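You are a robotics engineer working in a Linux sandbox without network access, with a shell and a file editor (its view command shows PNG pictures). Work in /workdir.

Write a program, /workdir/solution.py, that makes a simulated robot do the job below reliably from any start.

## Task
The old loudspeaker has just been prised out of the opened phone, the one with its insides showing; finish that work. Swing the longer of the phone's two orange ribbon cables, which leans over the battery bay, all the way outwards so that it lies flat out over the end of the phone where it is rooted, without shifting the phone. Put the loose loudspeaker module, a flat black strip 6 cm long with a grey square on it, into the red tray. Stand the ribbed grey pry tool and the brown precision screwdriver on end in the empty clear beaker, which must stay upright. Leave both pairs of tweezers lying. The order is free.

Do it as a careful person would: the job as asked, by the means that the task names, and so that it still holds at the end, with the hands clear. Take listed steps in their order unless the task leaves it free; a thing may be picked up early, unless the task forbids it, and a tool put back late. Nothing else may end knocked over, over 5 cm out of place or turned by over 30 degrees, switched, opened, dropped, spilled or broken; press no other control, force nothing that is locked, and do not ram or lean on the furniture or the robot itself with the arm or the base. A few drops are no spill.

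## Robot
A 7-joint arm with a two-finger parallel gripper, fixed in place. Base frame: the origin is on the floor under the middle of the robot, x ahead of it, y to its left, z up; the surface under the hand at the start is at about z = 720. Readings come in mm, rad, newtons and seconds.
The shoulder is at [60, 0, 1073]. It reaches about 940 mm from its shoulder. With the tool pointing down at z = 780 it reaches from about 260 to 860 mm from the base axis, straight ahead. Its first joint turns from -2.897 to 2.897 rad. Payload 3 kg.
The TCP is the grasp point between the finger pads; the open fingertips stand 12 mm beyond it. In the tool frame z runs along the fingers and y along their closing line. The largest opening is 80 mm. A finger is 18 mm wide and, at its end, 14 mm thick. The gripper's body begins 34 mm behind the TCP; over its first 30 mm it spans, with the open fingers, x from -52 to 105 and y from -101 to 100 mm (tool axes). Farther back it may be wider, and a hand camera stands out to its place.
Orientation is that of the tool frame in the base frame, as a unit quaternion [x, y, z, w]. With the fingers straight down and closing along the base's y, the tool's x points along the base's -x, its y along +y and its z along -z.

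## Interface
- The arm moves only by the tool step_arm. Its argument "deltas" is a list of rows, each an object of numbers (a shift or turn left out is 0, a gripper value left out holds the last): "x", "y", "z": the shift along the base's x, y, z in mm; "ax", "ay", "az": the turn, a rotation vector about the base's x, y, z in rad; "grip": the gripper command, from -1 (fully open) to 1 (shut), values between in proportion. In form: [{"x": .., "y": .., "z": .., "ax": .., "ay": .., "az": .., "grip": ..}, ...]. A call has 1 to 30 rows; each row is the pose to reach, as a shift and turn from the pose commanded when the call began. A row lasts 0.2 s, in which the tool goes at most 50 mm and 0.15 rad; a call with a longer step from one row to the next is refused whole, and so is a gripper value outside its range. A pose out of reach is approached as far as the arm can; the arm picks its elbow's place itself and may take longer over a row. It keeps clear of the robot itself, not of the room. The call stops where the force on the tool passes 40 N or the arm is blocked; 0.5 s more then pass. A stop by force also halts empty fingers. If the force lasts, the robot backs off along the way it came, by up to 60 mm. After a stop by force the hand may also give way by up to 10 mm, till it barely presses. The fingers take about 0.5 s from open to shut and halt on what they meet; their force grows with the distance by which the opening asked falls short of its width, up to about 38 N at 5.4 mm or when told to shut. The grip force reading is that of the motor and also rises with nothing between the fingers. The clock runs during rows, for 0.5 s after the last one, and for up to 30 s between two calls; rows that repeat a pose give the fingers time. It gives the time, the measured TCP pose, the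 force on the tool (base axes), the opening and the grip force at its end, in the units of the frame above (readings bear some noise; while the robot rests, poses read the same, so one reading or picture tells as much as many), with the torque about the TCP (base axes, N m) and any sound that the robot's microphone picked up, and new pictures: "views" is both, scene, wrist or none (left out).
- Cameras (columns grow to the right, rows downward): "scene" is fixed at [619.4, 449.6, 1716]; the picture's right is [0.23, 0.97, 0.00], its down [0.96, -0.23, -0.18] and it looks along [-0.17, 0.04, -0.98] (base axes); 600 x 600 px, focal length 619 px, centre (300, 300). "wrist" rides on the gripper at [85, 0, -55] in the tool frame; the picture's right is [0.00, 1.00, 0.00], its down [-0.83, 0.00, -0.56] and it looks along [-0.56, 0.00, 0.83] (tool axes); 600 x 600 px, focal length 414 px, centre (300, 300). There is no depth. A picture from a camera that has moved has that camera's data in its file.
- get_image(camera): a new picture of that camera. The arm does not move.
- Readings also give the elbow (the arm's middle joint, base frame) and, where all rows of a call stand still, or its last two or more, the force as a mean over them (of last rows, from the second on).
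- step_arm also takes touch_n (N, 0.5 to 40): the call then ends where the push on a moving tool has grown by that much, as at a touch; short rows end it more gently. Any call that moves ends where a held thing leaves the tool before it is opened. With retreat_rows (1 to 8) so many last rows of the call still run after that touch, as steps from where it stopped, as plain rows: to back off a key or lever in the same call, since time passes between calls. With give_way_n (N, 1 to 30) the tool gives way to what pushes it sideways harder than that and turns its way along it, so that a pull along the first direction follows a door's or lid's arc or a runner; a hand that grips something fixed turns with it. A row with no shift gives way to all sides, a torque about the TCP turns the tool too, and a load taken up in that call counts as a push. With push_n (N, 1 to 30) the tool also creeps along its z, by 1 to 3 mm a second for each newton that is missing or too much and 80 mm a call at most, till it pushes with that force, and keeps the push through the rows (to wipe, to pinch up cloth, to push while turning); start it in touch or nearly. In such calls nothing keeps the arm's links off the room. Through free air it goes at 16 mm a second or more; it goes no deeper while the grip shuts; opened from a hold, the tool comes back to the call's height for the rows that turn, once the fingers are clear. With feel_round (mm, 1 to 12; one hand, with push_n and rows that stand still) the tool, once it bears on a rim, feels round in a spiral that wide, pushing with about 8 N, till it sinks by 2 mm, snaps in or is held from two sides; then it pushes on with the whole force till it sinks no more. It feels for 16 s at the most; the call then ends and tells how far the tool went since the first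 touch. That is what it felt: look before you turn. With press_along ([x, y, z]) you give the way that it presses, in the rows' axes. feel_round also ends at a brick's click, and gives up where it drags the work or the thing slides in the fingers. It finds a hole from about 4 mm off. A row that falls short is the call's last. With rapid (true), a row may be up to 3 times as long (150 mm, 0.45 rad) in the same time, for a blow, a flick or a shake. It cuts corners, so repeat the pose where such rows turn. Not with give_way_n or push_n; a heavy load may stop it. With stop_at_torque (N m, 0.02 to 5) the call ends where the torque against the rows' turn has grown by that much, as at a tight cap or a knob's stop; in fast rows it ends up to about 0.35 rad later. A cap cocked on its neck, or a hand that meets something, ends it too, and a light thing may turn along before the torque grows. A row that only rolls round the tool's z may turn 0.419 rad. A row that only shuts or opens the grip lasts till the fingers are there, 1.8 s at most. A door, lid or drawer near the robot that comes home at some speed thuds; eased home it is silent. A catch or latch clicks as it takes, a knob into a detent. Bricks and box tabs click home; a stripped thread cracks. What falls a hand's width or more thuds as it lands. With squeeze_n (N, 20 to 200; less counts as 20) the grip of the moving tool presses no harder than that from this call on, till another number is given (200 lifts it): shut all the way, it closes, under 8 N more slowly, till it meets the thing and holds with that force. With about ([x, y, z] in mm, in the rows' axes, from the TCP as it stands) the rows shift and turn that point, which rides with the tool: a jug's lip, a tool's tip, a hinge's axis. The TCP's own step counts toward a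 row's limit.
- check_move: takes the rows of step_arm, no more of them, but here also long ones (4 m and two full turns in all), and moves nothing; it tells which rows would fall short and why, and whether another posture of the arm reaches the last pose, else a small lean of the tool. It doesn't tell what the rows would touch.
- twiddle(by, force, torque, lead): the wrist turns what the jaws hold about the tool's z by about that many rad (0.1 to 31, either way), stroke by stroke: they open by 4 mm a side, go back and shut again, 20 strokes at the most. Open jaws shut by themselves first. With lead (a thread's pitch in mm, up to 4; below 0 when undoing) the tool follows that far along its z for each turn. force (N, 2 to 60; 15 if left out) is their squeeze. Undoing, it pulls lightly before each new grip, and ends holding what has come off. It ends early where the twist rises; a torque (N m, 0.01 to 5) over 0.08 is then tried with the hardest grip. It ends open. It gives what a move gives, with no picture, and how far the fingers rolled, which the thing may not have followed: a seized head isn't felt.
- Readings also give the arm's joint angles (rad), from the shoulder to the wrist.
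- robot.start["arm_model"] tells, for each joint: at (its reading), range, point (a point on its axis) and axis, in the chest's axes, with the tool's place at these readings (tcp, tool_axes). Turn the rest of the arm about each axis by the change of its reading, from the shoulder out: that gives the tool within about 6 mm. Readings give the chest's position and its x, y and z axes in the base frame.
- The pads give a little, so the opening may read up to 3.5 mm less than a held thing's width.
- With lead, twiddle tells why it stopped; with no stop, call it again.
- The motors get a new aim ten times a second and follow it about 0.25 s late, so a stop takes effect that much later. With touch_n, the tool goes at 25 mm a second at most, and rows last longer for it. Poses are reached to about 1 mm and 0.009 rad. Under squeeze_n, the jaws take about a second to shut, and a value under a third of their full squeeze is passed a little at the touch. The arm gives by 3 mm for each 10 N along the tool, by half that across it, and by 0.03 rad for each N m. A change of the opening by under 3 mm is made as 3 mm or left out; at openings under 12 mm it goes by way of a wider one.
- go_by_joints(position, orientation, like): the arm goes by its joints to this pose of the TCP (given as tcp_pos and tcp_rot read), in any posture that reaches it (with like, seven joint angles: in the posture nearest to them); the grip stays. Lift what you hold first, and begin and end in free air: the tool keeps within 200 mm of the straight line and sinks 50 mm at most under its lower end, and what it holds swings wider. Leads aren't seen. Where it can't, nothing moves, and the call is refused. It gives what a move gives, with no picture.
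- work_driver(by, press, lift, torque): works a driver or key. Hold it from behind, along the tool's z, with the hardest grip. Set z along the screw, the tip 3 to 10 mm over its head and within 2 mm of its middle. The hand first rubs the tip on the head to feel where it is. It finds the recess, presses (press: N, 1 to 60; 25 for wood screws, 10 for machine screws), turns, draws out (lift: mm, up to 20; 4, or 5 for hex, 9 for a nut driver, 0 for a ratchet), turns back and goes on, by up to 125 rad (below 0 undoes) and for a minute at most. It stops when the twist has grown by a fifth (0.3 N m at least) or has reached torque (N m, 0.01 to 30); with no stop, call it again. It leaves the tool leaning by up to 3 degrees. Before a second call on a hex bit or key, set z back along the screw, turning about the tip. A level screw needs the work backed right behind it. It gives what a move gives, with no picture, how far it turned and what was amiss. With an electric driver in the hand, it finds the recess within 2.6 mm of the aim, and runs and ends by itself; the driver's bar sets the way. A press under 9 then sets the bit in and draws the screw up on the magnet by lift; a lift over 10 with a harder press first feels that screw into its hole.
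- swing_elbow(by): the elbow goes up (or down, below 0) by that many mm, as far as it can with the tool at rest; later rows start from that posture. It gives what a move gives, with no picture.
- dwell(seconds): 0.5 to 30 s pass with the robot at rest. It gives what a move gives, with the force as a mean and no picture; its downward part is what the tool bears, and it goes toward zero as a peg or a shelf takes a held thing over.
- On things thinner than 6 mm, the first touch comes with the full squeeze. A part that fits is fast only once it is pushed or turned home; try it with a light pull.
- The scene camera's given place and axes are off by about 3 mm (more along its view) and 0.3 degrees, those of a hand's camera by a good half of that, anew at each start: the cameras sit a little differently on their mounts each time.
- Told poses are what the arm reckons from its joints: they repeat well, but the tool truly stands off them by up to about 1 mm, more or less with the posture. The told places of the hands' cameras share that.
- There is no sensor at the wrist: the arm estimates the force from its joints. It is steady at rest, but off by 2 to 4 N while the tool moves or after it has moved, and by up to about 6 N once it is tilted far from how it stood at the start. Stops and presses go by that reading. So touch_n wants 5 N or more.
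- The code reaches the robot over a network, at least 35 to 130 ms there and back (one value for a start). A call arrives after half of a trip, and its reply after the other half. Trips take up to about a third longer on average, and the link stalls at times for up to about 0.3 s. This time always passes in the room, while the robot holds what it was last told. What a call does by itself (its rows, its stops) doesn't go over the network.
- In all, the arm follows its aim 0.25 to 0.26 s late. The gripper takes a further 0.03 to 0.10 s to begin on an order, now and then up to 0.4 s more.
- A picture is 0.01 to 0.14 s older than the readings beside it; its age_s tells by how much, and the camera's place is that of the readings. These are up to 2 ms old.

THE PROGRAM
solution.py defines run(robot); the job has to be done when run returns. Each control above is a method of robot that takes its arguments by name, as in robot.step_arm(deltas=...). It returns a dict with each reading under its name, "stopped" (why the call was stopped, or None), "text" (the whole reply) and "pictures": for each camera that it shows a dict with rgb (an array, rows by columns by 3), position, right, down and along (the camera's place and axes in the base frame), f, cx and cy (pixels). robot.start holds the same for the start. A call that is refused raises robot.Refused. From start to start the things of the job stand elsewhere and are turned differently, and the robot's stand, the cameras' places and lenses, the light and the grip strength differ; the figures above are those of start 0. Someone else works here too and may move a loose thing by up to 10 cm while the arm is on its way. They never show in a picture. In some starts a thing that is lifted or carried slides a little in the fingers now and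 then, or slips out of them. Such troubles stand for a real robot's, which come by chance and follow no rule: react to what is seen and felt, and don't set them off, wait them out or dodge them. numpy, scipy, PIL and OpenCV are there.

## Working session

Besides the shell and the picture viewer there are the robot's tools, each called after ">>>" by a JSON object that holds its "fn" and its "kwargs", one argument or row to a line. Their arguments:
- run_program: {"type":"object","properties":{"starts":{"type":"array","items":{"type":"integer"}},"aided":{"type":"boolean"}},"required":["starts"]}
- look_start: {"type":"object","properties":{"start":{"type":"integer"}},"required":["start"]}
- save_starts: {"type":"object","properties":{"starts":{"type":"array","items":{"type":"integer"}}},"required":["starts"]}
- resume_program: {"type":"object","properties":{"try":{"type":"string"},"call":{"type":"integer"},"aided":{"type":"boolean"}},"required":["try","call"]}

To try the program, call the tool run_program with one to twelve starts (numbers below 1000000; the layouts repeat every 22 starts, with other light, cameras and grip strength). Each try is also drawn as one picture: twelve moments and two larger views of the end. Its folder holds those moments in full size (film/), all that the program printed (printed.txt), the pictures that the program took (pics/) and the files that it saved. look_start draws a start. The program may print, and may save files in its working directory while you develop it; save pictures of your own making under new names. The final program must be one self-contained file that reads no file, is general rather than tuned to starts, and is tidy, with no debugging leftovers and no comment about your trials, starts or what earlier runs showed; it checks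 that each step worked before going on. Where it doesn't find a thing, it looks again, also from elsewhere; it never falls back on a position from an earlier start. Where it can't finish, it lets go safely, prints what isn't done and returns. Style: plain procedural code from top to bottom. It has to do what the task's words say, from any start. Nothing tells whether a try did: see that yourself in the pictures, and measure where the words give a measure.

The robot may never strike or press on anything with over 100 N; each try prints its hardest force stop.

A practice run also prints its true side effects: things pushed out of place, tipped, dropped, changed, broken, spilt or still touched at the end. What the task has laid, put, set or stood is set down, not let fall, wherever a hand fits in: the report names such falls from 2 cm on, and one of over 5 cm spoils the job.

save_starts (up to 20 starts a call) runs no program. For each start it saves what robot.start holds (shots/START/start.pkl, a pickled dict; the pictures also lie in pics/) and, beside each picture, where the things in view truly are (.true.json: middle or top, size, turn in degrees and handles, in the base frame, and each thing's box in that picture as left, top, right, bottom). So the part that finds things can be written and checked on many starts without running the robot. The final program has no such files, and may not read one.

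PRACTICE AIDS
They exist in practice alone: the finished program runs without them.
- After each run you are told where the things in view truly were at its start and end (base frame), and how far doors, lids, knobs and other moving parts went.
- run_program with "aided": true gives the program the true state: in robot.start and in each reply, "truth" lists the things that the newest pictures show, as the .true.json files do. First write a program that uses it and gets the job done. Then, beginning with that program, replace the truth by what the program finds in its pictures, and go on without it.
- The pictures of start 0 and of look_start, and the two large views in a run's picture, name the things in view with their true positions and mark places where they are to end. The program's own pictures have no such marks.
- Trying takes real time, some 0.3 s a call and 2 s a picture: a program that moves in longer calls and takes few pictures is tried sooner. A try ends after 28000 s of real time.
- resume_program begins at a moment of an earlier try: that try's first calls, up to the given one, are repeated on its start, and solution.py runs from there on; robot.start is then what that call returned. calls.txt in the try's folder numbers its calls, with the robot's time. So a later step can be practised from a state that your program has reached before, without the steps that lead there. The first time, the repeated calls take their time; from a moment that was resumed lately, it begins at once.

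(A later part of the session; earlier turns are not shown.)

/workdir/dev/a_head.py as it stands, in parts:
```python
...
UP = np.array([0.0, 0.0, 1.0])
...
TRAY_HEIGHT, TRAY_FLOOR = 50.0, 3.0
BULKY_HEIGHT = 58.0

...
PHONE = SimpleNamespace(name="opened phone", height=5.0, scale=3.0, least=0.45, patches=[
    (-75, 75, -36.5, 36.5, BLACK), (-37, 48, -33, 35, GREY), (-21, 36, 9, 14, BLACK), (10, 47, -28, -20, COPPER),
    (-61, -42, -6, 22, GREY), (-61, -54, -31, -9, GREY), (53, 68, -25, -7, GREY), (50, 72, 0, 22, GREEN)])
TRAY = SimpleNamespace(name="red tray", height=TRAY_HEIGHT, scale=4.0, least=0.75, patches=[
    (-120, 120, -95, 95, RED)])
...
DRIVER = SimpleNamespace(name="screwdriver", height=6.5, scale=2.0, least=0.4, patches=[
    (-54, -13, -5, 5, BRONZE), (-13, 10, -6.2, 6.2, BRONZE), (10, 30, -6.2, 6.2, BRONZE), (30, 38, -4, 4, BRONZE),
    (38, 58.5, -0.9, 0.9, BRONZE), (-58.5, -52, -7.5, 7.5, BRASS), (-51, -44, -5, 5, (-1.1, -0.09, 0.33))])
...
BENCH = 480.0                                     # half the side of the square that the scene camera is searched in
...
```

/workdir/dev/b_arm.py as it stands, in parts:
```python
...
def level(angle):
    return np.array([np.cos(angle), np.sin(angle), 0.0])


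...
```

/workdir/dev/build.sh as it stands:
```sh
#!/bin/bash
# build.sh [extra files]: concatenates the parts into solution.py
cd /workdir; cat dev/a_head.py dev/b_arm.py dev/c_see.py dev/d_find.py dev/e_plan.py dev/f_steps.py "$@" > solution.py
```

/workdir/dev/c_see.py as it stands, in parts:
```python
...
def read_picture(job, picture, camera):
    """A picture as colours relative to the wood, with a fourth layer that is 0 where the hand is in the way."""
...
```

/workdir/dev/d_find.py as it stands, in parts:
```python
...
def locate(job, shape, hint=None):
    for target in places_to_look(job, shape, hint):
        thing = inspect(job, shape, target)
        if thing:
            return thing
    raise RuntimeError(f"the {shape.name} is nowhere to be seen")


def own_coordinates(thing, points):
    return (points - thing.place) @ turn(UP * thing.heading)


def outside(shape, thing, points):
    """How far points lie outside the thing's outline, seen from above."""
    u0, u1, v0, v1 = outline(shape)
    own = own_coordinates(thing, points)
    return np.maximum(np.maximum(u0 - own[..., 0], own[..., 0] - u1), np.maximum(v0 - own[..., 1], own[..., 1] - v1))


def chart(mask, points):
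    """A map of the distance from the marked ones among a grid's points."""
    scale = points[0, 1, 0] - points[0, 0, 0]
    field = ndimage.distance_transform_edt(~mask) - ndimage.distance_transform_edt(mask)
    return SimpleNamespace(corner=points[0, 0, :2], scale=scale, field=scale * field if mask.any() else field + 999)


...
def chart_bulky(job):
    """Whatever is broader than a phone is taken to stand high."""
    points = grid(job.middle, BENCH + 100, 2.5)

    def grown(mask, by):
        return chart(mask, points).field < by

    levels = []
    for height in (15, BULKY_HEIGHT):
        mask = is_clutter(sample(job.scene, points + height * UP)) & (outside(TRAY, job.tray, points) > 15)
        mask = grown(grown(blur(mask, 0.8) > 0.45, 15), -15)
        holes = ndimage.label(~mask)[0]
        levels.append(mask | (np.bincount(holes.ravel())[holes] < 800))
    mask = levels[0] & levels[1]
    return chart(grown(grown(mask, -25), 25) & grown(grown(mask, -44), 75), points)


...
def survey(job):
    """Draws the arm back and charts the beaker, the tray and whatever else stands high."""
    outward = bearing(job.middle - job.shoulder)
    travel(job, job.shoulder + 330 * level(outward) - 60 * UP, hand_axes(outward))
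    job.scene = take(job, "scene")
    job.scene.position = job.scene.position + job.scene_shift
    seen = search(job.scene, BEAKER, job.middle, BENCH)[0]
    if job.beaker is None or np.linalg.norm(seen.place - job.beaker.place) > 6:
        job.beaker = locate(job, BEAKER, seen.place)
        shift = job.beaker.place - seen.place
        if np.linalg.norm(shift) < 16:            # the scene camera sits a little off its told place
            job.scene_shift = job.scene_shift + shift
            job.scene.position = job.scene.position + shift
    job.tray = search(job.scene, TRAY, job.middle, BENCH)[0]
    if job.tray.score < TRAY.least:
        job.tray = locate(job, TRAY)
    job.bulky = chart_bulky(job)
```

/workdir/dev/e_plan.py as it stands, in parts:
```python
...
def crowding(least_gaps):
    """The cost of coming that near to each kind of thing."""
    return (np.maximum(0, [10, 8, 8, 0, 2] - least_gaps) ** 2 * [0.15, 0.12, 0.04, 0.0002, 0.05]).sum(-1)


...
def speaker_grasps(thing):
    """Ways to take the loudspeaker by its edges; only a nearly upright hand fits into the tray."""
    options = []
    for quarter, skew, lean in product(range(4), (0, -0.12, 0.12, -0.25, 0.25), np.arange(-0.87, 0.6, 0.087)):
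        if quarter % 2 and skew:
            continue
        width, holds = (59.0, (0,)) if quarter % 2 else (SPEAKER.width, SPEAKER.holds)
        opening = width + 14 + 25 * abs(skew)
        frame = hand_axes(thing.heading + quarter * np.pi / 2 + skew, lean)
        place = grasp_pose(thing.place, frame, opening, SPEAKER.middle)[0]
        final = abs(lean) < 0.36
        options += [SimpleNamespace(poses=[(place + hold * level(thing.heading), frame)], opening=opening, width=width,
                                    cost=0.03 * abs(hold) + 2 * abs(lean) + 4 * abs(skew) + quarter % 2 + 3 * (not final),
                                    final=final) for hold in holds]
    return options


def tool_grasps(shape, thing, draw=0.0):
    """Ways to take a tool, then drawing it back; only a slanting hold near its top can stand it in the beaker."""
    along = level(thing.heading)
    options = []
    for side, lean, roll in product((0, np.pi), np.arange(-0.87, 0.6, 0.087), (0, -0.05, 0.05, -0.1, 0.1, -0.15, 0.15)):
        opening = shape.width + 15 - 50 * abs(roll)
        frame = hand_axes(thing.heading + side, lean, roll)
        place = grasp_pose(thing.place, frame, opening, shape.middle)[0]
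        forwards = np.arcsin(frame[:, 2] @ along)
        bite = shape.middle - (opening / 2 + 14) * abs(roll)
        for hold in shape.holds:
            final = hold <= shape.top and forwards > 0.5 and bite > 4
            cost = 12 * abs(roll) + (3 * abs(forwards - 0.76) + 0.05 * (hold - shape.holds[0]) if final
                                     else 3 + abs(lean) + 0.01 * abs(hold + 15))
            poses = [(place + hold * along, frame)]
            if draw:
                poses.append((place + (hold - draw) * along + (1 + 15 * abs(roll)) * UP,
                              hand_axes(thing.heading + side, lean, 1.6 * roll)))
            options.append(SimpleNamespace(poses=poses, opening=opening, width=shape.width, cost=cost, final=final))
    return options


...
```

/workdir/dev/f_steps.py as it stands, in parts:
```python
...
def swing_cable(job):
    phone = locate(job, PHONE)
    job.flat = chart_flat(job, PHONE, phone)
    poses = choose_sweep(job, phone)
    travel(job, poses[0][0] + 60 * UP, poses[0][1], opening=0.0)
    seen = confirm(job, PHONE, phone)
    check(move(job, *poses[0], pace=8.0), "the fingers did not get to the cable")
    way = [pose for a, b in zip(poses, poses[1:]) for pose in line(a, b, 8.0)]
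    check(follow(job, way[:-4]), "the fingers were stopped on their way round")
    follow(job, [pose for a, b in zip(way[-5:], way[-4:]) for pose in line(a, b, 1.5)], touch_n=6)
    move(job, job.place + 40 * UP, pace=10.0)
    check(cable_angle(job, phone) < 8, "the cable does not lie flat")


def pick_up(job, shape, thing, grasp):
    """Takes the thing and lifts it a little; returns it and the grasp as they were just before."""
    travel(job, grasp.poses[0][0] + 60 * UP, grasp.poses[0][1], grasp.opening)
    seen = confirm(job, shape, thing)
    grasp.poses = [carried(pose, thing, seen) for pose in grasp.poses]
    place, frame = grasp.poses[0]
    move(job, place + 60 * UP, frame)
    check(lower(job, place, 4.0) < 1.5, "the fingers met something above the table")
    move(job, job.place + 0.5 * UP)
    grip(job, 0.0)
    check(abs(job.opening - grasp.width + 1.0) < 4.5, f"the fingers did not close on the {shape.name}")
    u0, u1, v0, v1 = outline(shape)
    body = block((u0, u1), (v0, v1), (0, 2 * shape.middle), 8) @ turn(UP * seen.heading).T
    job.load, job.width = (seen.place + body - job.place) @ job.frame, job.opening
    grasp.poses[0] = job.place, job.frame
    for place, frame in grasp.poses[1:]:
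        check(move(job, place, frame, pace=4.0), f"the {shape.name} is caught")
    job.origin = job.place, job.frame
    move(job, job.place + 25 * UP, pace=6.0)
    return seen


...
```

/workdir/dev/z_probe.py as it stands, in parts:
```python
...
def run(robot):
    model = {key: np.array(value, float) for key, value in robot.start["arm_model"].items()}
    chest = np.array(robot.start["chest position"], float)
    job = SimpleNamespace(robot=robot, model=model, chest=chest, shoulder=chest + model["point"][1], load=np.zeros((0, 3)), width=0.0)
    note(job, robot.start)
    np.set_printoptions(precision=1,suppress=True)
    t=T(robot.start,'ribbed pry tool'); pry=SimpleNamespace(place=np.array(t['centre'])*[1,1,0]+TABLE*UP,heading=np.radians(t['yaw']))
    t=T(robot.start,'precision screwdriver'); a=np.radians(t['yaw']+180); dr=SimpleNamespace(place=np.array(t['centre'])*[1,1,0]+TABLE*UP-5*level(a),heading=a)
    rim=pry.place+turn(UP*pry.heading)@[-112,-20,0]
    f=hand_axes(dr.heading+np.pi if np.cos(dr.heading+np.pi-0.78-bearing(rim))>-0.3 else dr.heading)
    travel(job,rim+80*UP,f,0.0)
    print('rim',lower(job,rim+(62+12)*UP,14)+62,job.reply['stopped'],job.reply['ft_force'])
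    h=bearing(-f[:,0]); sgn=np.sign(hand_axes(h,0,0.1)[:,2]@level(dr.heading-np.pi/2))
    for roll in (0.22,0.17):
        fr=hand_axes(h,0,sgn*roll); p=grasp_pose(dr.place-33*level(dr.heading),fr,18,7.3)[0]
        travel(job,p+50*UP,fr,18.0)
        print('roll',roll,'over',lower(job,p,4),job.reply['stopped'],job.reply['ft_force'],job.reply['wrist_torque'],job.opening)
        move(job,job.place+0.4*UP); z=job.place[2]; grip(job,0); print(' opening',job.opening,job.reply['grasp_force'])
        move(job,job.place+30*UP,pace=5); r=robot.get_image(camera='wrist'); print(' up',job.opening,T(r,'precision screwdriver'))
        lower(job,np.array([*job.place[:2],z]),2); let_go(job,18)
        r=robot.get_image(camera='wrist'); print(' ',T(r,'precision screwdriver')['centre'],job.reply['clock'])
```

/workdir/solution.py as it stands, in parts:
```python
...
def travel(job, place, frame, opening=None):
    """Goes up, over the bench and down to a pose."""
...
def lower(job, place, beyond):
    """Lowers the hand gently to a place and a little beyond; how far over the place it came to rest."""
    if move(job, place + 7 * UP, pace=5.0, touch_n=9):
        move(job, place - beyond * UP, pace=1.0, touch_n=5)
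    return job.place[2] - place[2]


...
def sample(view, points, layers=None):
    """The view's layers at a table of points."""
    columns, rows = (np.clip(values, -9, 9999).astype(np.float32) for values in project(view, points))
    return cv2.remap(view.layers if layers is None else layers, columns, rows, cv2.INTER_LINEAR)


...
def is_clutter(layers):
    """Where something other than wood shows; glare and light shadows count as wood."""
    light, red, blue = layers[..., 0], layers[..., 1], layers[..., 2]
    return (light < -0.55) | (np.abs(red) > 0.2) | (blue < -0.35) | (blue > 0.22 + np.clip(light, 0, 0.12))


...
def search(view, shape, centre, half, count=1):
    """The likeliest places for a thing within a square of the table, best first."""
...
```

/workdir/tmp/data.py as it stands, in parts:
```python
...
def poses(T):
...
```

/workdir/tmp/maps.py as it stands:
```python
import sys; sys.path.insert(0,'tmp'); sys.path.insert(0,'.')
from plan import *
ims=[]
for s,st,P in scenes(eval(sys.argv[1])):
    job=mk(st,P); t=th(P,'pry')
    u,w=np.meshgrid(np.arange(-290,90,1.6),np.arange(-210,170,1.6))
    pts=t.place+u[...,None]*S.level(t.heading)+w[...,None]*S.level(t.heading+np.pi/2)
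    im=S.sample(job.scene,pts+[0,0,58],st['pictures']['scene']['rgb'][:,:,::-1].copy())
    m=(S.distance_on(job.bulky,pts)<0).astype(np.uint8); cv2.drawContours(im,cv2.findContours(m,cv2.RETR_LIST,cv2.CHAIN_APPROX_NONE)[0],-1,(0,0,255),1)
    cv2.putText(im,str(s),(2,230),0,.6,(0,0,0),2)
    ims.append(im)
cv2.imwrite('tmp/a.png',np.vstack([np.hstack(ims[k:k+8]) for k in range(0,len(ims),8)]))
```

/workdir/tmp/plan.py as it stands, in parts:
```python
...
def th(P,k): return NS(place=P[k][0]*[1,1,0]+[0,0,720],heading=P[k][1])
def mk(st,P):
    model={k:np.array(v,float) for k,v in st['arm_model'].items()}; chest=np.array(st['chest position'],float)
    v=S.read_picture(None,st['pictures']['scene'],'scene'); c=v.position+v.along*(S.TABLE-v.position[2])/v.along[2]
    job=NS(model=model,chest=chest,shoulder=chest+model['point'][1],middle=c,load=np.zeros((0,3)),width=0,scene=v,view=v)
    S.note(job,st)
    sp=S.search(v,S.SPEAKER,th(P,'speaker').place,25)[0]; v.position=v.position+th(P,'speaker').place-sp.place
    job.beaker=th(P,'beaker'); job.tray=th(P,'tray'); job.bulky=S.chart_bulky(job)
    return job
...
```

View /workdir/tmp/a.png

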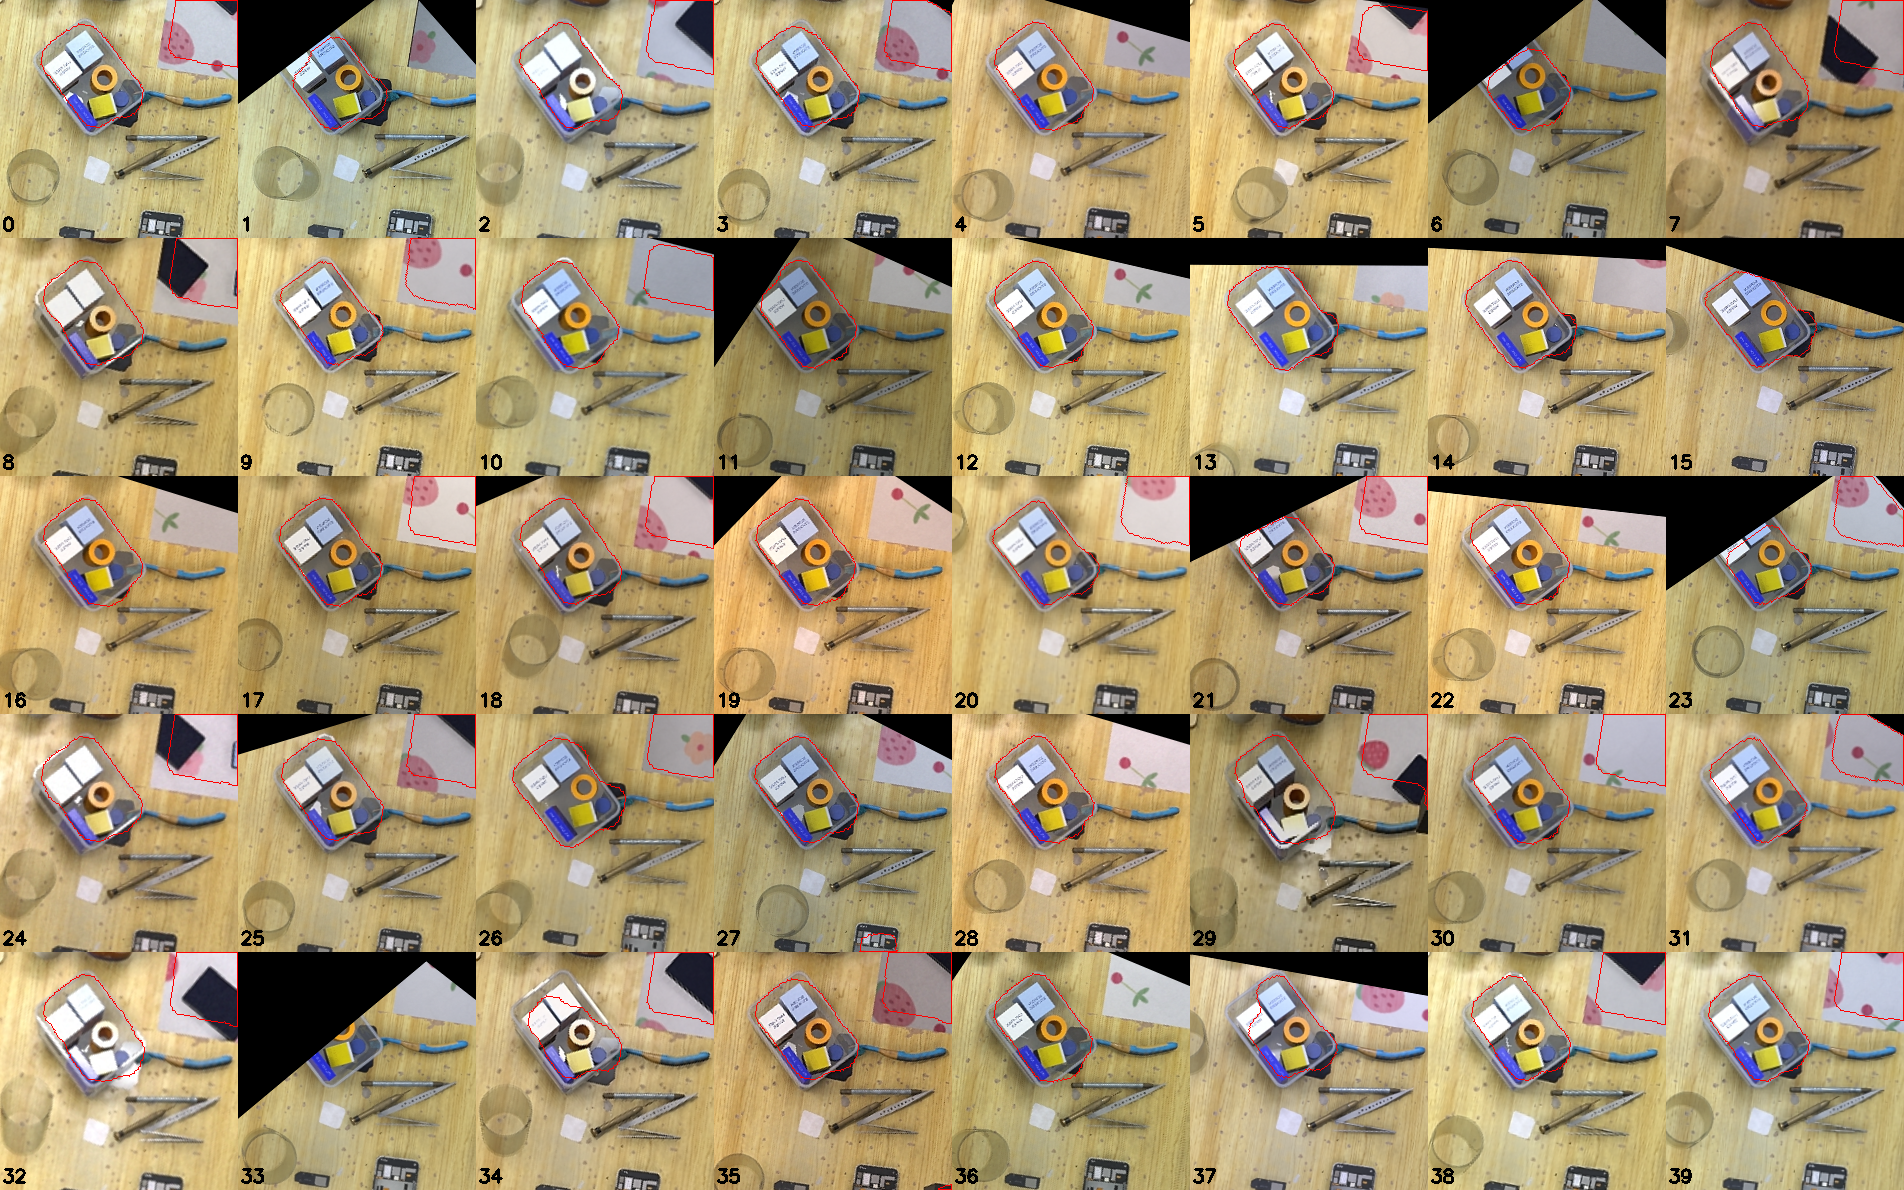

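>>> {"fn": "run_program", "kwargs": {
  "starts": [0],
  "aided": true
}}

```text
start 0: the program crashed; ended at 8 s after 3 calls; force stops 0; side effects: none; picture: runs/007_start0/film.png
truly, at the start (base frame, mm): wide orange flat cable middle [421.0, 450.0, 734.0], turned to 158.0 degrees (shut 0.0, open 180.0); old loudspeaker module middle [537.0, 500.0, 722.0], turned -90.0 degrees; red job tray middle [635.0, 330.0, 745.0], turned -90.0 degrees; ribbed pry tool middle [401.0, 685.0, 724.0], turned 171.0 degrees; clear water beaker middle [624.0, 571.0, 778.0], turned -81.0 degrees; precision screwdriver middle [438.0, 644.0, 726.0], turned -37.0 degrees; ports drawer middle [599.0, 117.0, 839.0], slid to 0.0 (shut 0.0, open 105.0); cameras drawer middle [599.0, 30.0, 839.0], slid to 0.0 (shut 0.0, open 105.0); brackets drawer middle [599.0, 117.0, 788.0], slid to 0.0 (shut 0.0, open 105.0); small parts cabinet middle [595.0, 30.0, 798.0], turned 90.0 degrees; trays drawer middle [599.0, 30.0, 788.0], slid to 0.0 (shut 0.0, open 105.0); scrap drawer middle [599.0, 117.0, 737.0], slid to 0.0 (shut 0.0, open 105.0); old phone battery pull tab middle [486.0, 306.0, 722.0], turned to -9.0 degrees (shut -9.0, open 180.0); old phone battery middle [458.0, 334.0, 722.0], turned -136.0 degrees; screws drawer middle [599.0, 30.0, 737.0], slid to 0.0 (shut 0.0, open 105.0); old phone battery lead middle [480.0, 385.0, 723.0], turned to -0.1 degrees (shut -10.0, open 170.0)
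truly, at the end (base frame, mm): wide orange flat cable middle [421.0, 450.0, 734.0], turned to 158.0 degrees (shut 0.0, open 180.0); old loudspeaker module middle [537.0, 500.0, 722.0], turned -90.0 degrees; red job tray middle [635.0, 330.0, 745.0], turned -90.0 degrees; ribbed pry tool middle [401.0, 685.0, 724.0], turned 171.0 degrees; clear water beaker middle [624.0, 571.0, 778.0], turned -81.0 degrees; precision screwdriver middle [438.0, 644.0, 726.0], turned -37.0 degrees; blue flux box middle [561.0, 694.0, 750.0], turned -46.0 degrees; solder paste box middle [528.0, 714.0, 738.0], turned -115.0 degrees; wipes box middle [602.0, 755.0, 761.0], turned -47.0 degrees; navy tin lid middle [499.0, 733.0, 736.0], turned -90.0 degrees; clear parts tub middle [560.0, 748.0, 750.0], turned -46.0 degrees; swivel cap middle [485.0, 609.0, 728.0], turned to 0.0 degrees (shut 0.0, open 360.0); white pry card middle [519.0, 613.0, 720.0], turned -90.0 degrees; amber heat tape roll middle [533.0, 758.0, 740.0], turned -90.0 degrees; sim eject pin middle [467.0, 656.0, 720.0], turned -90.0 degrees; stickers box middle [573.0, 793.0, 754.0], turned -45.0 degrees
truly, parts that move: wide orange flat cable turns from 0 (shut) to 180 (open) degrees: 158 at the start, 158 to 158 on the way, 158 at the end; ports drawer slides from 0 (shut) to 105 (open) mm: 0 at the start, 0 to 0 on the way, 0 at the end; cameras drawer slides from 0 (shut) to 105 (open) mm: 0 at the start, 0 to 0 on the way, 0 at the end; brackets drawer slides from 0 (shut) to 105 (open) mm: 0 at the start, 0 to 0 on the way, 0 at the end; trays drawer slides from 0 (shut) to 105 (open) mm: 0 at the start, 0 to 0 on the way, 0 at the end; scrap drawer slides from 0 (shut) to 105 (open) mm: 0 at the start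, 0 to 0 on the way, 0 at the end; old phone battery pull tab turns from -9 (shut) to 180 (open) degrees: -9 at the start, -9 to -9 on the way, -9 at the end; screws drawer slides from 0 (shut) to 105 (open) mm: 0 at the start, 0 to 0 on the way, 0 at the end
Traceback (most recent call last):
  File "solution.py", line 937, in run
    travel(job,rim+80*UP,f,0.0)
    ~~~~~~^^^^^^^^^^^^^^^^^^^^^
  File "solution.py", line 192, in travel
    note(job, job.robot.go_by_joints(position=(above + 40 * UP).tolist(), like=goal.tolist(),
              ~~~~~~~~~~~~~~~~~~~~~~^^^^^^^^^^^^^^^^^^^^^^^^^^^^^^^^^^^^^^^^^^^^^^^^^^^^^^^^^
Refused: it found no way there; nothing moved
```

```bash
cd /workdir; python3 - <<'E'
d=open('dev/d_find.py').read()
d=d.replace('''    for height in (15, BULKY_HEIGHT):
        mask = is_clutter(sample(job.scene, points + height * UP)) & (outside(TRAY, job.tray, points) > 15)
''','''    unknown = (outside(TRAY, job.tray, points) > 15) & (outside(PHONE, job.phone, points) > 15)
    for height in (BULKY_HEIGHT / 2, BULKY_HEIGHT):
        layers = sample(job.scene, points + height * UP)
        mask = (is_clutter(layers) | (layers[..., 3] < 0.9)) & unknown
''').replace("Whatever is broader than a phone is taken to stand high.","Whatever is broader than a phone, or out of sight, is taken to stand high.")
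d=d.replace("return chart(grown(grown(mask, -25), 25) &","return chart(grown(grown(mask, -25), 27) &")
d=d.replace("    job.bulky = chart_bulky(job)","    job.phone = search(job.scene, PHONE, job.middle, BENCH)[0]\n    job.bulky = chart_bulky(job)")
open('dev/d_find.py','w').write(d)
h=open('dev/a_head.py').read()
h=h.replace("BULKY_HEIGHT = 58.0","BULKY_HEIGHT = 60.0")
open('dev/a_head.py','w').write(h)
t=open('tmp/plan.py').read()
t=t.replace("job.bulky=S.chart_bulky(job)","job.phone=th(P,'phone'); job.bulky=S.chart_bulky(job)")
open('tmp/plan.py','w').write(t)
z=open('dev/z_probe.py').read()
z=z.replace("    travel(job,rim+80*UP,f,0.0)\n","").replace("    print('rim',lower(job,rim+(62+12)*UP,14)+62,job.reply['stopped'],job.reply['ft_force'])\n","").replace("(0.22,0.17)","(0.24,0.2,0.17)")
open('dev/z_probe.py','w').write(z)
E
dev/build.sh dev/z_probe.py
```

```text
(no output)
```

>>> {"fn": "run_program", "kwargs": {
  "starts": [0],
  "aided": true
}}

```text
start 0: the program ran to its end; ended at 64 s after 41 calls; force stops 0; side effects: none; picture: runs/008_start0/film.png
truly, at the start (base frame, mm): wide orange flat cable middle [421.0, 450.0, 734.0], turned to 158.0 degrees (shut 0.0, open 180.0); old loudspeaker module middle [537.0, 500.0, 722.0], turned -90.0 degrees; red job tray middle [635.0, 330.0, 745.0], turned -90.0 degrees; ribbed pry tool middle [401.0, 685.0, 724.0], turned 171.0 degrees; clear water beaker middle [624.0, 571.0, 778.0], turned -81.0 degrees; precision screwdriver middle [438.0, 644.0, 726.0], turned -37.0 degrees; ports drawer middle [599.0, 117.0, 839.0], slid to 0.0 (shut 0.0, open 105.0); cameras drawer middle [599.0, 30.0, 839.0], slid to 0.0 (shut 0.0, open 105.0); brackets drawer middle [599.0, 117.0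, 788.0], slid to 0.0 (shut 0.0, open 105.0); small parts cabinet middle [595.0, 30.0, 798.0], turned 90.0 degrees; trays drawer middle [599.0, 30.0, 788.0], slid to 0.0 (shut 0.0, open 105.0); scrap drawer middle [599.0, 117.0, 737.0], slid to 0.0 (shut 0.0, open 105.0); old phone battery pull tab middle [486.0, 306.0, 722.0], turned to -9.0 degrees (shut -9.0, open 180.0); old phone battery middle [458.0, 334.0, 722.0], turned -136.0 degrees; screws drawer middle [599.0, 30.0, 737.0], slid to 0.0 (shut 0.0, open 105.0); old phone battery lead middle [480.0, 385.0, 723.0], turned to -0.1 degrees (shut -10.0, open 170.0)
truly, at the end (base frame, mm): wide orange flat cable middle [421.0, 450.0, 734.0], turned to 158.0 degrees (shut 0.0, open 180.0); old loudspeaker module middle [537.0, 500.0, 722.0], turned -90.0 degrees; red job tray middle [635.0, 330.0, 745.0], turned -90.0 degrees; ribbed pry tool middle [401.0, 685.0, 724.0], turned 171.0 degrees; clear water beaker middle [624.0, 571.0, 778.0], turned -81.0 degrees; precision screwdriver middle [439.0, 644.0, 726.0], turned -37.0 degrees; swivel cap middle [486.0, 609.0, 728.0], turned to 0.0 degrees (shut 0.0, open 360.0); sim eject pin middle [467.0, 656.0, 720.0], turned -90.0 degrees; tiny black screw middle [433.0, 596.0, 721.0], turned 37.0 degrees; white pry card middle [519.0, 613.0, 720.0], turned -90.0 degrees; fine tweezer leaf middle [385.0, 618.0, 724.0], turned to 8.2 degrees (shut 0.0, open 8.0); perforated tweezer leaf middle [391.0, 657.0, 726.0], turned to 1.7 degrees (shut 0.0, open 2.0); perforated tweezers middle [383.0, 662.0, 723.0], turned 147.0 degrees; small steel bracket middle [492.0, 520.0, 720.0], turned -90.0 degrees; solder paste box middle [528.0, 714.0, 738.0], turned -115.0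 degrees; blue flux box middle [561.0, 694.0, 750.0], turned -46.0 degrees
truly, parts that move: wide orange flat cable turns from 0 (shut) to 180 (open) degrees: 158 at the start, 158 to 158 on the way, 158 at the end; ports drawer slides from 0 (shut) to 105 (open) mm: 0 at the start, 0 to 0 on the way, 0 at the end; cameras drawer slides from 0 (shut) to 105 (open) mm: 0 at the start, 0 to 0 on the way, 0 at the end; brackets drawer slides from 0 (shut) to 105 (open) mm: 0 at the start, 0 to 0 on the way, 0 at the end; trays drawer slides from 0 (shut) to 105 (open) mm: 0 at the start, 0 to 0 on the way, 0 at the end; scrap drawer slides from 0 (shut) to 105 (open) mm: 0 at the start, 0 to 0 on the way, 0 at the end; old phone battery pull tab turns from -9 (shut) to 180 (open) degrees: -9 at the start, -9 to -9 on the way, -9 at the end; screws drawer slides from 0 (shut) to 105 (open) mm: 0 at the start, 0 to 0 on the way, 0 at the end
roll 0.24 over 0.7767838939515741 stopped in row 11: the force on the tool changed by as much as was asked; the commanded pose now lies on the row's line, as far along as the tool got [0.1, -0.9, 0.7] [0.23, 0.05, 0.2] 17.7
 opening 8.4 38.3
 up 8.4 {'name': 'precision screwdriver', 'centre': [439.0, 644.0, 756.0], 'size': [109.0, 12.0, 12.0], 'yaw': -37.0, 'tilt': 2, 'foot_top_z': [749.0, 764.0]}
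  [440.0, 644.0, 726.0] 24.1
roll 0.2 over 1.1698064576187335 stopped in row 8: the force on the tool changed by as much as was asked; the commanded pose now lies on the row's line, as far along as the tool got [0.1, -0.4, 0.6] [0.18, -0.05, 0.16] 18.3
 opening 8.4 37.7
 up 8.4 {'name': 'precision screwdriver', 'centre': [438.0, 644.0, 756.0], 'size': [109.0, 12.0, 12.0], 'yaw': -38.0, 'tilt': 5, 'foot_top_z': [748.0, 764.0]}
  [438.0, 644.0, 726.0] 43.8
roll 0.17 over 0.781788768544402 stopped in row 11: the force on the tool changed by as much as was asked; the commanded pose now lies on the row's line, as far along as the tool got [0.1, -0.3, 1.1] [0.12, -0.12, 0.09] 18.3
 opening 8.4 38.4
 up 8.4 {'name': 'precision screwdriver', 'centre': [439.0, 644.0, 757.0], 'size': [109.0, 12.0, 12.0], 'yaw': -37.0, 'tilt': 2, 'foot_top_z': [750.0, 764.0]}
  [439.0, 644.0, 726.0] 64.0
```

```bash
cd /workdir; python3 - <<'E'
p=open('dev/e_plan.py').read()
p=p.replace("[10, 8, 8, 0, 2] - least_gaps) ** 2 * [0.15, 0.12, 0.04, 0.0002, 0.05]","[10, 8, 7, 0, 2] - least_gaps) ** 2 * [0.15, 0.12, 0.08, 0.0002, 0.15]")
p=p.replace('''np.arange(-0.87, 0.6, 0.087), (0, -0.05, 0.05, -0.1, 0.1, -0.15, 0.15)):
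        opening = shape.width + 15 - 50 * abs(roll)
''','''np.arange(-0.87, 0.6, 0.087), np.arange(-5, 6) * 0.047):
        opening = shape.width + max(7.0, 15 - 50 * abs(roll))
        bite = shape.middle - (opening / 2 + 14) * abs(roll)
        if bite < 1.2:
            continue
''').replace('''        bite = shape.middle - (opening / 2 + 14) * abs(roll)
        for hold''','''        for hold''').replace("cost = 12 * abs(roll) + (3","cost = 0.4 * (shape.middle - bite) + (3")
open('dev/e_plan.py','w').write(p)
f=open('dev/f_steps.py').read()
f=f.replace("phone = locate(job, PHONE)","phone = locate(job, PHONE, job.phone.place)").replace("place, 4.0) < 1.5","place, 4.0) < 2.5")
open('dev/f_steps.py','w').write(f)
E
cat > dev/y_debug.py <<'E'


# ---- development logging (never part of the final program)
import pickle as _pk, time as _tm, traceback as _tb
np.set_printoptions(precision=1, suppress=True, linewidth=200)
_log = open("log.txt", "w"); _J = [None]; _views = []
_NAMES = {"opened phone": "wide orange flat cable", "loudspeaker": "old loudspeaker module", "screwdriver": "precision screwdriver",
          "pry tool": "ribbed pry tool", "beaker": "clear water beaker", "red tray": "red job tray"}
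def _say(*a):
    print("%5.0f" % (_J[0].reply["clock"] if _J[0] else 0), *a, file=_log, flush=True)
def _wrap(name, after):
    f = globals()[name]
    def g(*a, **k):
        try:
            r = f(*a, **k)
        except RuntimeError as e:
            _say("  !", name, e); raise
        try: after(r, *a, **k)
        except Exception: _say(_tb.format_exc())
        return r
    globals()[name] = g
_note = note
def note(job, reply):
    _J[0] = job; _note(job, reply)
    if reply.get("stopped") and "as much as was asked" not in reply["stopped"]: _say("  STOP", reply["stopped"][:150], job.place, job.opening, reply["ft_force"])
_last = {}
def take(job, camera):
    r = job.robot.get_image(camera=camera); pic = r["pictures"][camera]
    job.truth = {t["name"]: t for t in r.get("truth") or []}
    for n in _NAMES.values():
        if n in job.truth:
            t = job.truth[n]; now = (t["centre"], t.get("yaw"), t.get("tilt"), t.get("now"))
            if n in _last and (np.abs(np.subtract(now[0], _last[n][0])).max() > 2.5): _say("    truth", n, now, t.get("foot_top_z"))
            if n not in _last or np.abs(np.subtract(now[0], _last[n][0])).max() > 2.5: _last[n] = now
    view = read_picture(job, pic, camera)
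    view.number = len(_views)
    _views.append(dict(camera=camera, pic=pic, truth=r.get("truth"), place=job.place, frame=job.frame, opening=job.opening, load=job.load, clock=job.reply["clock"]))
    return view
def _err(job, shape, thing):
    t = job.truth.get(_NAMES[shape.name])
    if not t or shape is PHONE: return ""
    c = np.array(t["centre"]) - (5 * level(np.radians(t["yaw"] + 180)) if shape is DRIVER else 0)
    return "err %s" % own_coordinates(thing, c)[:2]
def _search(r, view, shape, centre, half, count=1):
    _say("  search", shape.name, "v%d" % view.number, "scene" if half > 400 else "wrist", " ".join("%.2f" % t.score for t in r), r[0].place[:2], "%.0f" % np.degrees(r[0].heading), _err(_J[0], shape, r[0]))
_wrap("search", _search)
_wrap("confirm", lambda r, job, shape, thing: _say("  confirm", shape.name, "v%d %.2f" % (job.view.number, r.score), own_coordinates(thing, r.place)[:2], "%.3f" % (r.heading - thing.heading), _err(job, shape, r)))
_wrap("cheapest", lambda r, job, *a, **k: _say("  plan %.1f" % r.total, np.minimum(r.least, 99), "z", np.round(r.poses[0][1][:, 2] * 100).astype(int), "roll %.2f" % r.poses[0][1][2, 1], r.poses[0][0],
      {k: np.round(v, 2).tolist() for k, v in vars(r).items() if k in ("final", "drop", "hand", "opening")}))
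_wrap("lower", lambda r, job, place, beyond: _say("  lower %.1f" % r, "touch" if job.reply["stopped"] else "free", job.reply["ft_force"]))
_wrap("grip", lambda r, job, opening: _say("  grip", opening, "->", job.opening, job.reply["grasp_force"]))
_wrap("cable_angle", lambda r, job, phone: _say("  cable %.1f" % r, "v%d" % (len(_views) - 1), job.truth.get("wide orange flat cable", {}).get("now")))
for _n in ("survey", "swing_cable", "stow_speaker", "stand_tool", "recover"):
    _wrap(_n, lambda r, *a, _n=_n: _say(_n, "done", "cpu %.0f" % _tm.process_time()))
_run = run
def run(robot):
    g = robot.go_by_joints
    def gj(**k):
        _say("  go_by_joints", _J[0].joints, np.array(k["like"]), _J[0].place, np.array(k["position"])); return g(**k)
    try: robot.go_by_joints = gj
    except Exception: pass
    try: _run(robot)
    finally:
        for v in _views:
            v["pic"] = dict(v["pic"]); v["pic"]["png"] = cv2.imencode(".png", v["pic"].pop("rgb"))[1]
        _pk.dump(_views, open("views.pkl", "wb"))
E
dev/build.sh dev/y_debug.py
export OMP_NUM_THREADS=1 OPENBLAS_NUM_THREADS=1; (python3 tmp/plan.py "[0,5,3]" > tmp/o1 2>&1 &  python3 tmp/plan.py "[18,21,20]" > tmp/o2 2>&1; wait); cat tmp/o1 tmp/o2 | tr '|' '\n' | grep -E "FAIL|relay|Error|line|cable"; rm -f log.txt
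```

```text
0 cable c0.5 [0.7, 0.0, 0.0, -1.0] g[52. 19. 27. 16.] 
 dri c5.3 o17 u-24 fw-0.00 roll-0.23 cam-1 relay g[42. 99.  8.  3.] 
 pry c3.8 o22 u-5 fw-0.00 roll-0.05 cam-1 relay g[80. 99.  6.  2.] 
5 cable c2.1 [0.7, -0.4, 0.0, -1.0] g[11. 19. 39. 19.] 
 spe c12.3 o35 u-25 fw0.70 roll0.00 cam+1 relay g[ 3.  9. 66. 11.] 
 dri c5.4 o17 u-24 fw0.00 roll0.23 cam+1 relay g[28. 91.  8.  1.] 
 pry c4.5 o17 u-5 fw0.00 roll0.14 cam+1 relay g[45. 99.  6.  2.] 
 pry FAIL 32s
3 cable c2.0 [0.6, -0.2, 0.0, 0.0] g[60.  9. 58. 11.] 
 dri c5.4 o17 u-24 fw-0.00 roll-0.23 cam-1 relay g[44. 99.  8.  2.] 
 pry c4.4 o19 u-5 fw-0.00 roll-0.09 cam-1 relay g[98. 99.  5.  2.] 
18 cable c2.0 [0.6, -0.2, 0.0, 0.0] g[32. 10. 56. 16.] 
 dri c5.4 o17 u-24 fw-0.00 roll-0.23 cam-1 relay g[18. 99.  8.  2.] 
 pry c4.4 o17 u-13 fw-0.09 roll0.14 cam+1 relay g[71. 99.  7.  5.] 
21 cable c2.8 [0.6, -0.4, 0.0, 0.0] g[72. 41. 43. 16.] 
 dri c5.3 o17 u-24 fw-0.00 roll-0.23 cam-1 relay g[55. 99.  8.  2.] 
 pry c4.7 o17 u-16 fw-0.43 roll0.14 cam+1 relay g[99. 99.  8.  6.] 
 pry FAIL 22s
20 cable c0.0 [0.7, 0.0, 0.0, 0.0] g[99. 99. 29. 18.] 
 dri c5.3 o17 u-24 fw-0.00 roll-0.23 cam-1 relay g[99. 99.  8.  4.] 
 pry c4.2 o19 u-15 fw-0.26 roll-0.09 cam-1 relay g[99. 99.  6.  5.] 
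```

>>> {"fn": "run_program", "kwargs": {
  "starts": [0,1,2],
  "aided": true
}}

```text
start 0: the program ran to its end; ended at 511 s after 218 calls; force stops 0; side effects: none; picture: runs/009_start0/film.png
truly, at the start (base frame, mm): wide orange flat cable middle [421.0, 450.0, 734.0], turned to 158.0 degrees (shut 0.0, open 180.0); old loudspeaker module middle [537.0, 500.0, 722.0], turned -90.0 degrees; red job tray middle [635.0, 330.0, 745.0], turned -90.0 degrees; ribbed pry tool middle [401.0, 685.0, 724.0], turned 171.0 degrees; clear water beaker middle [624.0, 571.0, 778.0], turned -81.0 degrees; precision screwdriver middle [438.0, 644.0, 726.0], turned -37.0 degrees; ports drawer middle [599.0, 117.0, 839.0], slid to 0.0 (shut 0.0, open 105.0); cameras drawer middle [599.0, 30.0, 839.0], slid to 0.0 (shut 0.0, open 105.0); brackets drawer middle [599.0, 117.0, 788.0], slid to 0.0 (shut 0.0, open 105.0); small parts cabinet middle [595.0, 30.0, 798.0], turned 90.0 degrees; trays drawer middle [599.0, 30.0, 788.0], slid to 0.0 (shut 0.0, open 105.0); scrap drawer middle [599.0, 117.0, 737.0], slid to 0.0 (shut 0.0, open 105.0); old phone battery pull tab middle [486.0, 306.0, 722.0], turned to -9.0 degrees (shut -9.0, open 180.0); old phone battery middle [458.0, 334.0, 722.0], turned -136.0 degrees; screws drawer middle [599.0, 30.0, 737.0], slid to 0.0 (shut 0.0, open 105.0); old phone battery lead middle [480.0, 385.0, 723.0], turned to -0.1 degrees (shut -10.0, open 170.0)
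truly, at the end (base frame, mm): wide orange flat cable middle [426.0, 415.0, 727.0], turned to -0.0 degrees (shut 0.0, open 180.0); old loudspeaker module middle [633.0, 328.0, 726.0], turned -60.0 degrees; red job tray middle [635.0, 330.0, 745.0], turned -90.0 degrees; ribbed pry tool middle [629.0, 568.0, 793.0], turned 150.0 degrees; clear water beaker middle [624.0, 571.0, 778.0], turned -81.0 degrees; precision screwdriver middle [327.0, 585.0, 726.0], turned -4.0 degrees; white pry card middle [519.0, 613.0, 720.0], turned -90.0 degrees; teal phone middle [785.0, 490.0, 724.0], turned -94.0 degrees; blue flux box middle [561.0, 694.0, 750.0], turned -46.0 degrees; small steel bracket middle [492.0, 520.0, 720.0], turned -90.0 degrees; red phone middle [785.0, 600.0, 724.0], turned -82.0 degrees; front camera module middle [480.0, 456.0, 722.0], turned -57.0 degrees; wipes box middle [602.0, 755.0, 761.0], turned -47.0 degrees; solder paste box middle [528.0, 714.0, 738.0], turned -115.0 degrees; black port tester middle [602.0, 755.0, 736.0], turned -44.0 degrees; clear parts tub middle [560.0, 748.0, 750.0], turned -46.0 degrees
truly, parts that move: wide orange flat cable turns from 0 (shut) to 180 (open) degrees: 158 at the start, -0 to 158 on the way, -0 at the end; ports drawer slides from 0 (shut) to 105 (open) mm: 0 at the start, 0 to 0 on the way, 0 at the end; cameras drawer slides from 0 (shut) to 105 (open) mm: 0 at the start, 0 to 0 on the way, 0 at the end; brackets drawer slides from 0 (shut) to 105 (open) mm: 0 at the start, 0 to 0 on the way, 0 at the end; trays drawer slides from 0 (shut) to 105 (open) mm: 0 at the start, 0 to 0 on the way, 0 at the end; scrap drawer slides from 0 (shut) to 105 (open) mm: 0 at the start, 0 to 0 on the way, 0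 at the end; old phone battery pull tab turns from -9 (shut) to 180 (open) degrees: -9 at the start, -9 to -9 on the way, -9 at the end; screws drawer slides from 0 (shut) to 105 (open) mm: 0 at the start, 0 to 0 on the way, 0 at the end
Trying to stand the screwdriver in the beaker: the fingers met something above the table
Trying to stand the screwdriver in the beaker: it found no way there; nothing moved
Trying to stand the screwdriver in the beaker: it found no way there; nothing moved
Not done: stand the screwdriver in the beaker

start 1: the program ran to its end; ended at 438 s after 178 calls; force stops 0; side effects: none; picture: runs/009_start1/film.png
truly, at the start (base frame, mm): wide orange flat cable middle [545.0, 20.0, 734.0], turned to 158.0 degrees (shut 0.0, open 180.0); old loudspeaker module middle [663.0, -26.0, 722.0], turned -135.0 degrees; red job tray middle [590.0, -219.0, 745.0], turned -47.0 degrees; ribbed pry tool middle [697.0, 201.0, 724.0], turned 126.0 degrees; clear water beaker middle [762.0, -10.0, 778.0], turned -85.0 degrees; precision screwdriver middle [694.0, 145.0, 726.0], turned -82.0 degrees; ports drawer middle [436.0, -341.0, 839.0], slid to 0.0 (shut 0.0, open 105.0); old phone battery middle [489.0, -88.0, 722.0], turned 179.0 degrees; old phone battery pull tab middle [490.0, -127.0, 722.0], turned to -9.0 degrees (shut -9.0, open 180.0); wide cable plug middle [585.0, 56.0, 764.0], turned to -11.0 degrees (shut -25.0, open 1.0); old phone battery lead middle [541.0, -67.0, 723.0], turned to -0.1 degrees (shut -10.0, open 170.0); wide cable middle middle [566.0, 39.0, 747.0], turned to -7.1 degrees (shut -25.0, open 1.0); short brown flat cable middle [514.0, 60.0, 723.0], turned to -0.0 degrees (shut 0.0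, open 100.0); front camera module middle [591.0, -17.0, 722.0], turned -102.0 degrees
truly, at the end (base frame, mm): wide orange flat cable middle [523.0, -8.0, 727.0], turned to -0.0 degrees (shut 0.0, open 180.0); old loudspeaker module middle [588.0, -222.0, 726.0], turned -144.0 degrees; red job tray middle [590.0, -219.0, 745.0], turned -47.0 degrees; ribbed pry tool middle [664.0, 85.0, 724.0], turned -53.0 degrees; clear water beaker middle [762.0, -10.0, 778.0], turned -85.0 degrees; precision screwdriver middle [764.0, -22.0, 777.0], turned -77.0 degrees; fine tweezer leaf middle [637.0, 165.0, 724.0], turned to 8.2 degrees (shut 0.0, open 8.0); fine tweezers middle [648.0, 164.0, 724.0], turned -46.0 degrees; perforated tweezer leaf middle [672.0, 187.0, 723.0], turned to 1.7 degrees (shut 0.0, open 2.0); opened phone middle [550.0, 61.0, 724.0], turned -136.0 degrees; sim eject pin middle [723.0, 134.0, 720.0], turned -135.0 degrees; small steel bracket middle [645.0, 20.0, 720.0], turned -135.0 degrees; white pry card middle [730.0, 66.0, 720.0], turned -135.0 degrees; swivel cap middle [767.0, -38.0, 833.0], turned to 37.4 degrees (shut 0.0, open 360.0); short brown flat cable middle [513.0, 59.0, 723.0], turned to -0.0 degrees (shut 0.0, open 100.0); front camera module middle [591.0, -17.0, 722.0], turned -102.0 degrees
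truly, parts that move: wide orange flat cable turns from 0 (shut) to 180 (open) degrees: 158 at the start, -0 to 158 on the way, -0 at the end; ports drawer slides from 0 (shut) to 105 (open) mm: 0 at the start, 0 to 0 on the way, 0 at the end; old phone battery pull tab turns from -9 (shut) to 180 (open) degrees: -9 at the start, -9 to -9 on the way, -9 at the end; wide cable plug turns from -25 (shut) to 1 (open) degrees: -11 at the start, -25 to -6.6 on the way, -6.6 at the end; old phone battery lead turns from -10 (shut) to 170 (open) degrees: -0.1 at the start, -0.1 to -0.1 on the way, -0.1 at the end; wide cable middle turns from -25 (shut) to 1 (open) degrees: -7.1 at the start, -25 to -0.1 on the way, -0.1 at the end; short brown flat cable turns from 0 (shut) to 100 (open) degrees: -0 at the start, -0 to -0 on the way, -0 at the end; swivel cap turns from 0 (shut) to 360 (open) degrees: 0 at the start, 0 to 37.4 on the way, 37.4 at the end
Trying to stand the pry tool in the beaker: the fingers met something above the table
Trying to stand the pry tool in the beaker: the fingers met something above the table
Trying to stand the pry tool in the beaker: the fingers met something above the table
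Not done: stand the pry tool in the beaker

start 2: the program ran to its end; ended at 618 s after 246 calls; force stops 0; side effects: none; picture: runs/009_start2/film.png
truly, at the start (base frame, mm): wide orange flat cable middle [421.0, 350.0, 734.0], turned to 158.0 degrees (shut 0.0, open 180.0); old loudspeaker module middle [537.0, 400.0, 722.0], turned -90.0 degrees; red job tray middle [818.0, 195.0, 745.0], turned 175.0 degrees; ribbed pry tool middle [401.0, 585.0, 724.0], turned 171.0 degrees; clear water beaker middle [643.0, 481.0, 778.0], turned -167.0 degrees; precision screwdriver middle [438.0, 544.0, 726.0], turned -37.0 degrees; wide cable plug middle [424.0, 404.0, 764.0], turned to -11.0 degrees (shut -25.0, open 1.0); wide cable middle middle [423.0, 378.0, 747.0], turned to -7.1 degrees (shut -25.0, open 1.0); short brown flat cable middle [371.0, 356.0, 723.0], turned to -0.0 degrees (shut 0.0, open 100.0); opened phone middle [396.0, 383.0, 724.0], turned -92.0 degrees; fine tweezer leaf middle [385.0, 518.0, 724.0], turned to 8.2 degrees (shut 0.0, open 8.0); fine tweezers middle [393.0, 525.0, 724.0], turned 1.0 degrees; perforated tweezer leaf middle [391.0, 557.0, 726.0], turned to 1.7 degrees (shut 0.0, open 2.0); perforated tweezers middle [383.0, 562.0, 723.0], turned 147.0 degrees
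truly, at the end (base frame, mm): wide orange flat cable middle [425.0, 316.0, 727.0], turned to -0.0 degrees (shut 0.0, open 180.0); old loudspeaker module middle [819.0, 197.0, 726.0], turned -125.0 degrees; red job tray middle [818.0, 195.0, 745.0], turned 175.0 degrees; ribbed pry tool middle [532.0, 382.0, 725.0], turned 141.0 degrees; clear water beaker middle [643.0, 481.0, 778.0], turned -167.0 degrees; precision screwdriver middle [500.0, 368.0, 726.0], turned -44.0 degrees; swivel cap middle [541.0, 327.0, 728.0], turned to 30.6 degrees (shut 0.0, open 360.0); front camera module middle [480.0, 356.0, 722.0], turned -57.0 degrees; old phone battery lead middle [480.0, 285.0, 723.0], turned to -0.1 degrees (shut -10.0, open 170.0); small steel bracket middle [492.0, 420.0, 721.0], turned -90.0 degrees; wide cable middle middle [434.0, 286.0, 726.0], turned to -3.7 degrees (shut -25.0, open 1.0); wide cable plug middle [443.0, 257.0, 725.0], turned to 1.0 degrees (shut -25.0, open 1.0); old phone battery middle [458.0, 234.0, 722.0], turned -135.0 degrees; old phone battery pull tab middle [486.0, 206.0, 722.0], turned to -9.0 degrees (shut -9.0, open 180.0); white pry card middle [519.0, 513.0, 720.0], turned -90.0 degrees; opened phone middle [396.0, 384.0, 724.0], turned -92.0 degrees
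truly, parts that move: wide orange flat cable turns from 0 (shut) to 180 (open) degrees: 158 at the start, -0 to 158 on the way, -0 at the end; wide cable plug turns from -25 (shut) to 1 (open) degrees: -11 at the start, -25 to 1 on the way, 1 at the end; wide cable middle turns from -25 (shut) to 1 (open) degrees: -7.1 at the start, -25 to -3.7 on the way, -3.7 at the end; short brown flat cable turns from 0 (shut) to 100 (open) degrees: -0 at the start, -0 to -0 on the way, -0 at the end; fine tweezer leaf turns from 0 (shut) to 8 (open) degrees: 8.2 at the start, 8.2 to 8.2 on the way, 8.2 at the end; perforated tweezer leaf turns from 0 (shut) to 2 (open) degrees: 1.7 at the start, 1.7 to 1.7 on the way, 1.7 at the end; old phone battery pull tab turns from -9 (shut) to 180 (open) degrees: -9 at the start, -9 to -9 on the way, -9 at the end; old phone battery lead turns from -10 (shut) to 170 (open) degrees: -0.1 at the start, -0.1 to -0.1 on the way, -0.1 at the end
Trying to lay the ribbon cable out flat: the cable does not lie flat
Trying to stand the screwdriver in the beaker: it found no way there; nothing moved
Trying to stand the screwdriver in the beaker: it found no way there; nothing moved
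Trying to stand the screwdriver in the beaker: it found no way there; nothing moved
Trying to stand the pry tool in the beaker: the fingers met something above the table
Trying to stand the pry tool in the beaker: the fingers met something above the table
Trying to stand the pry tool in the beaker: the fingers met something above the table
Not done: stand the screwdriver in the beaker; stand the pry tool in the beaker
```

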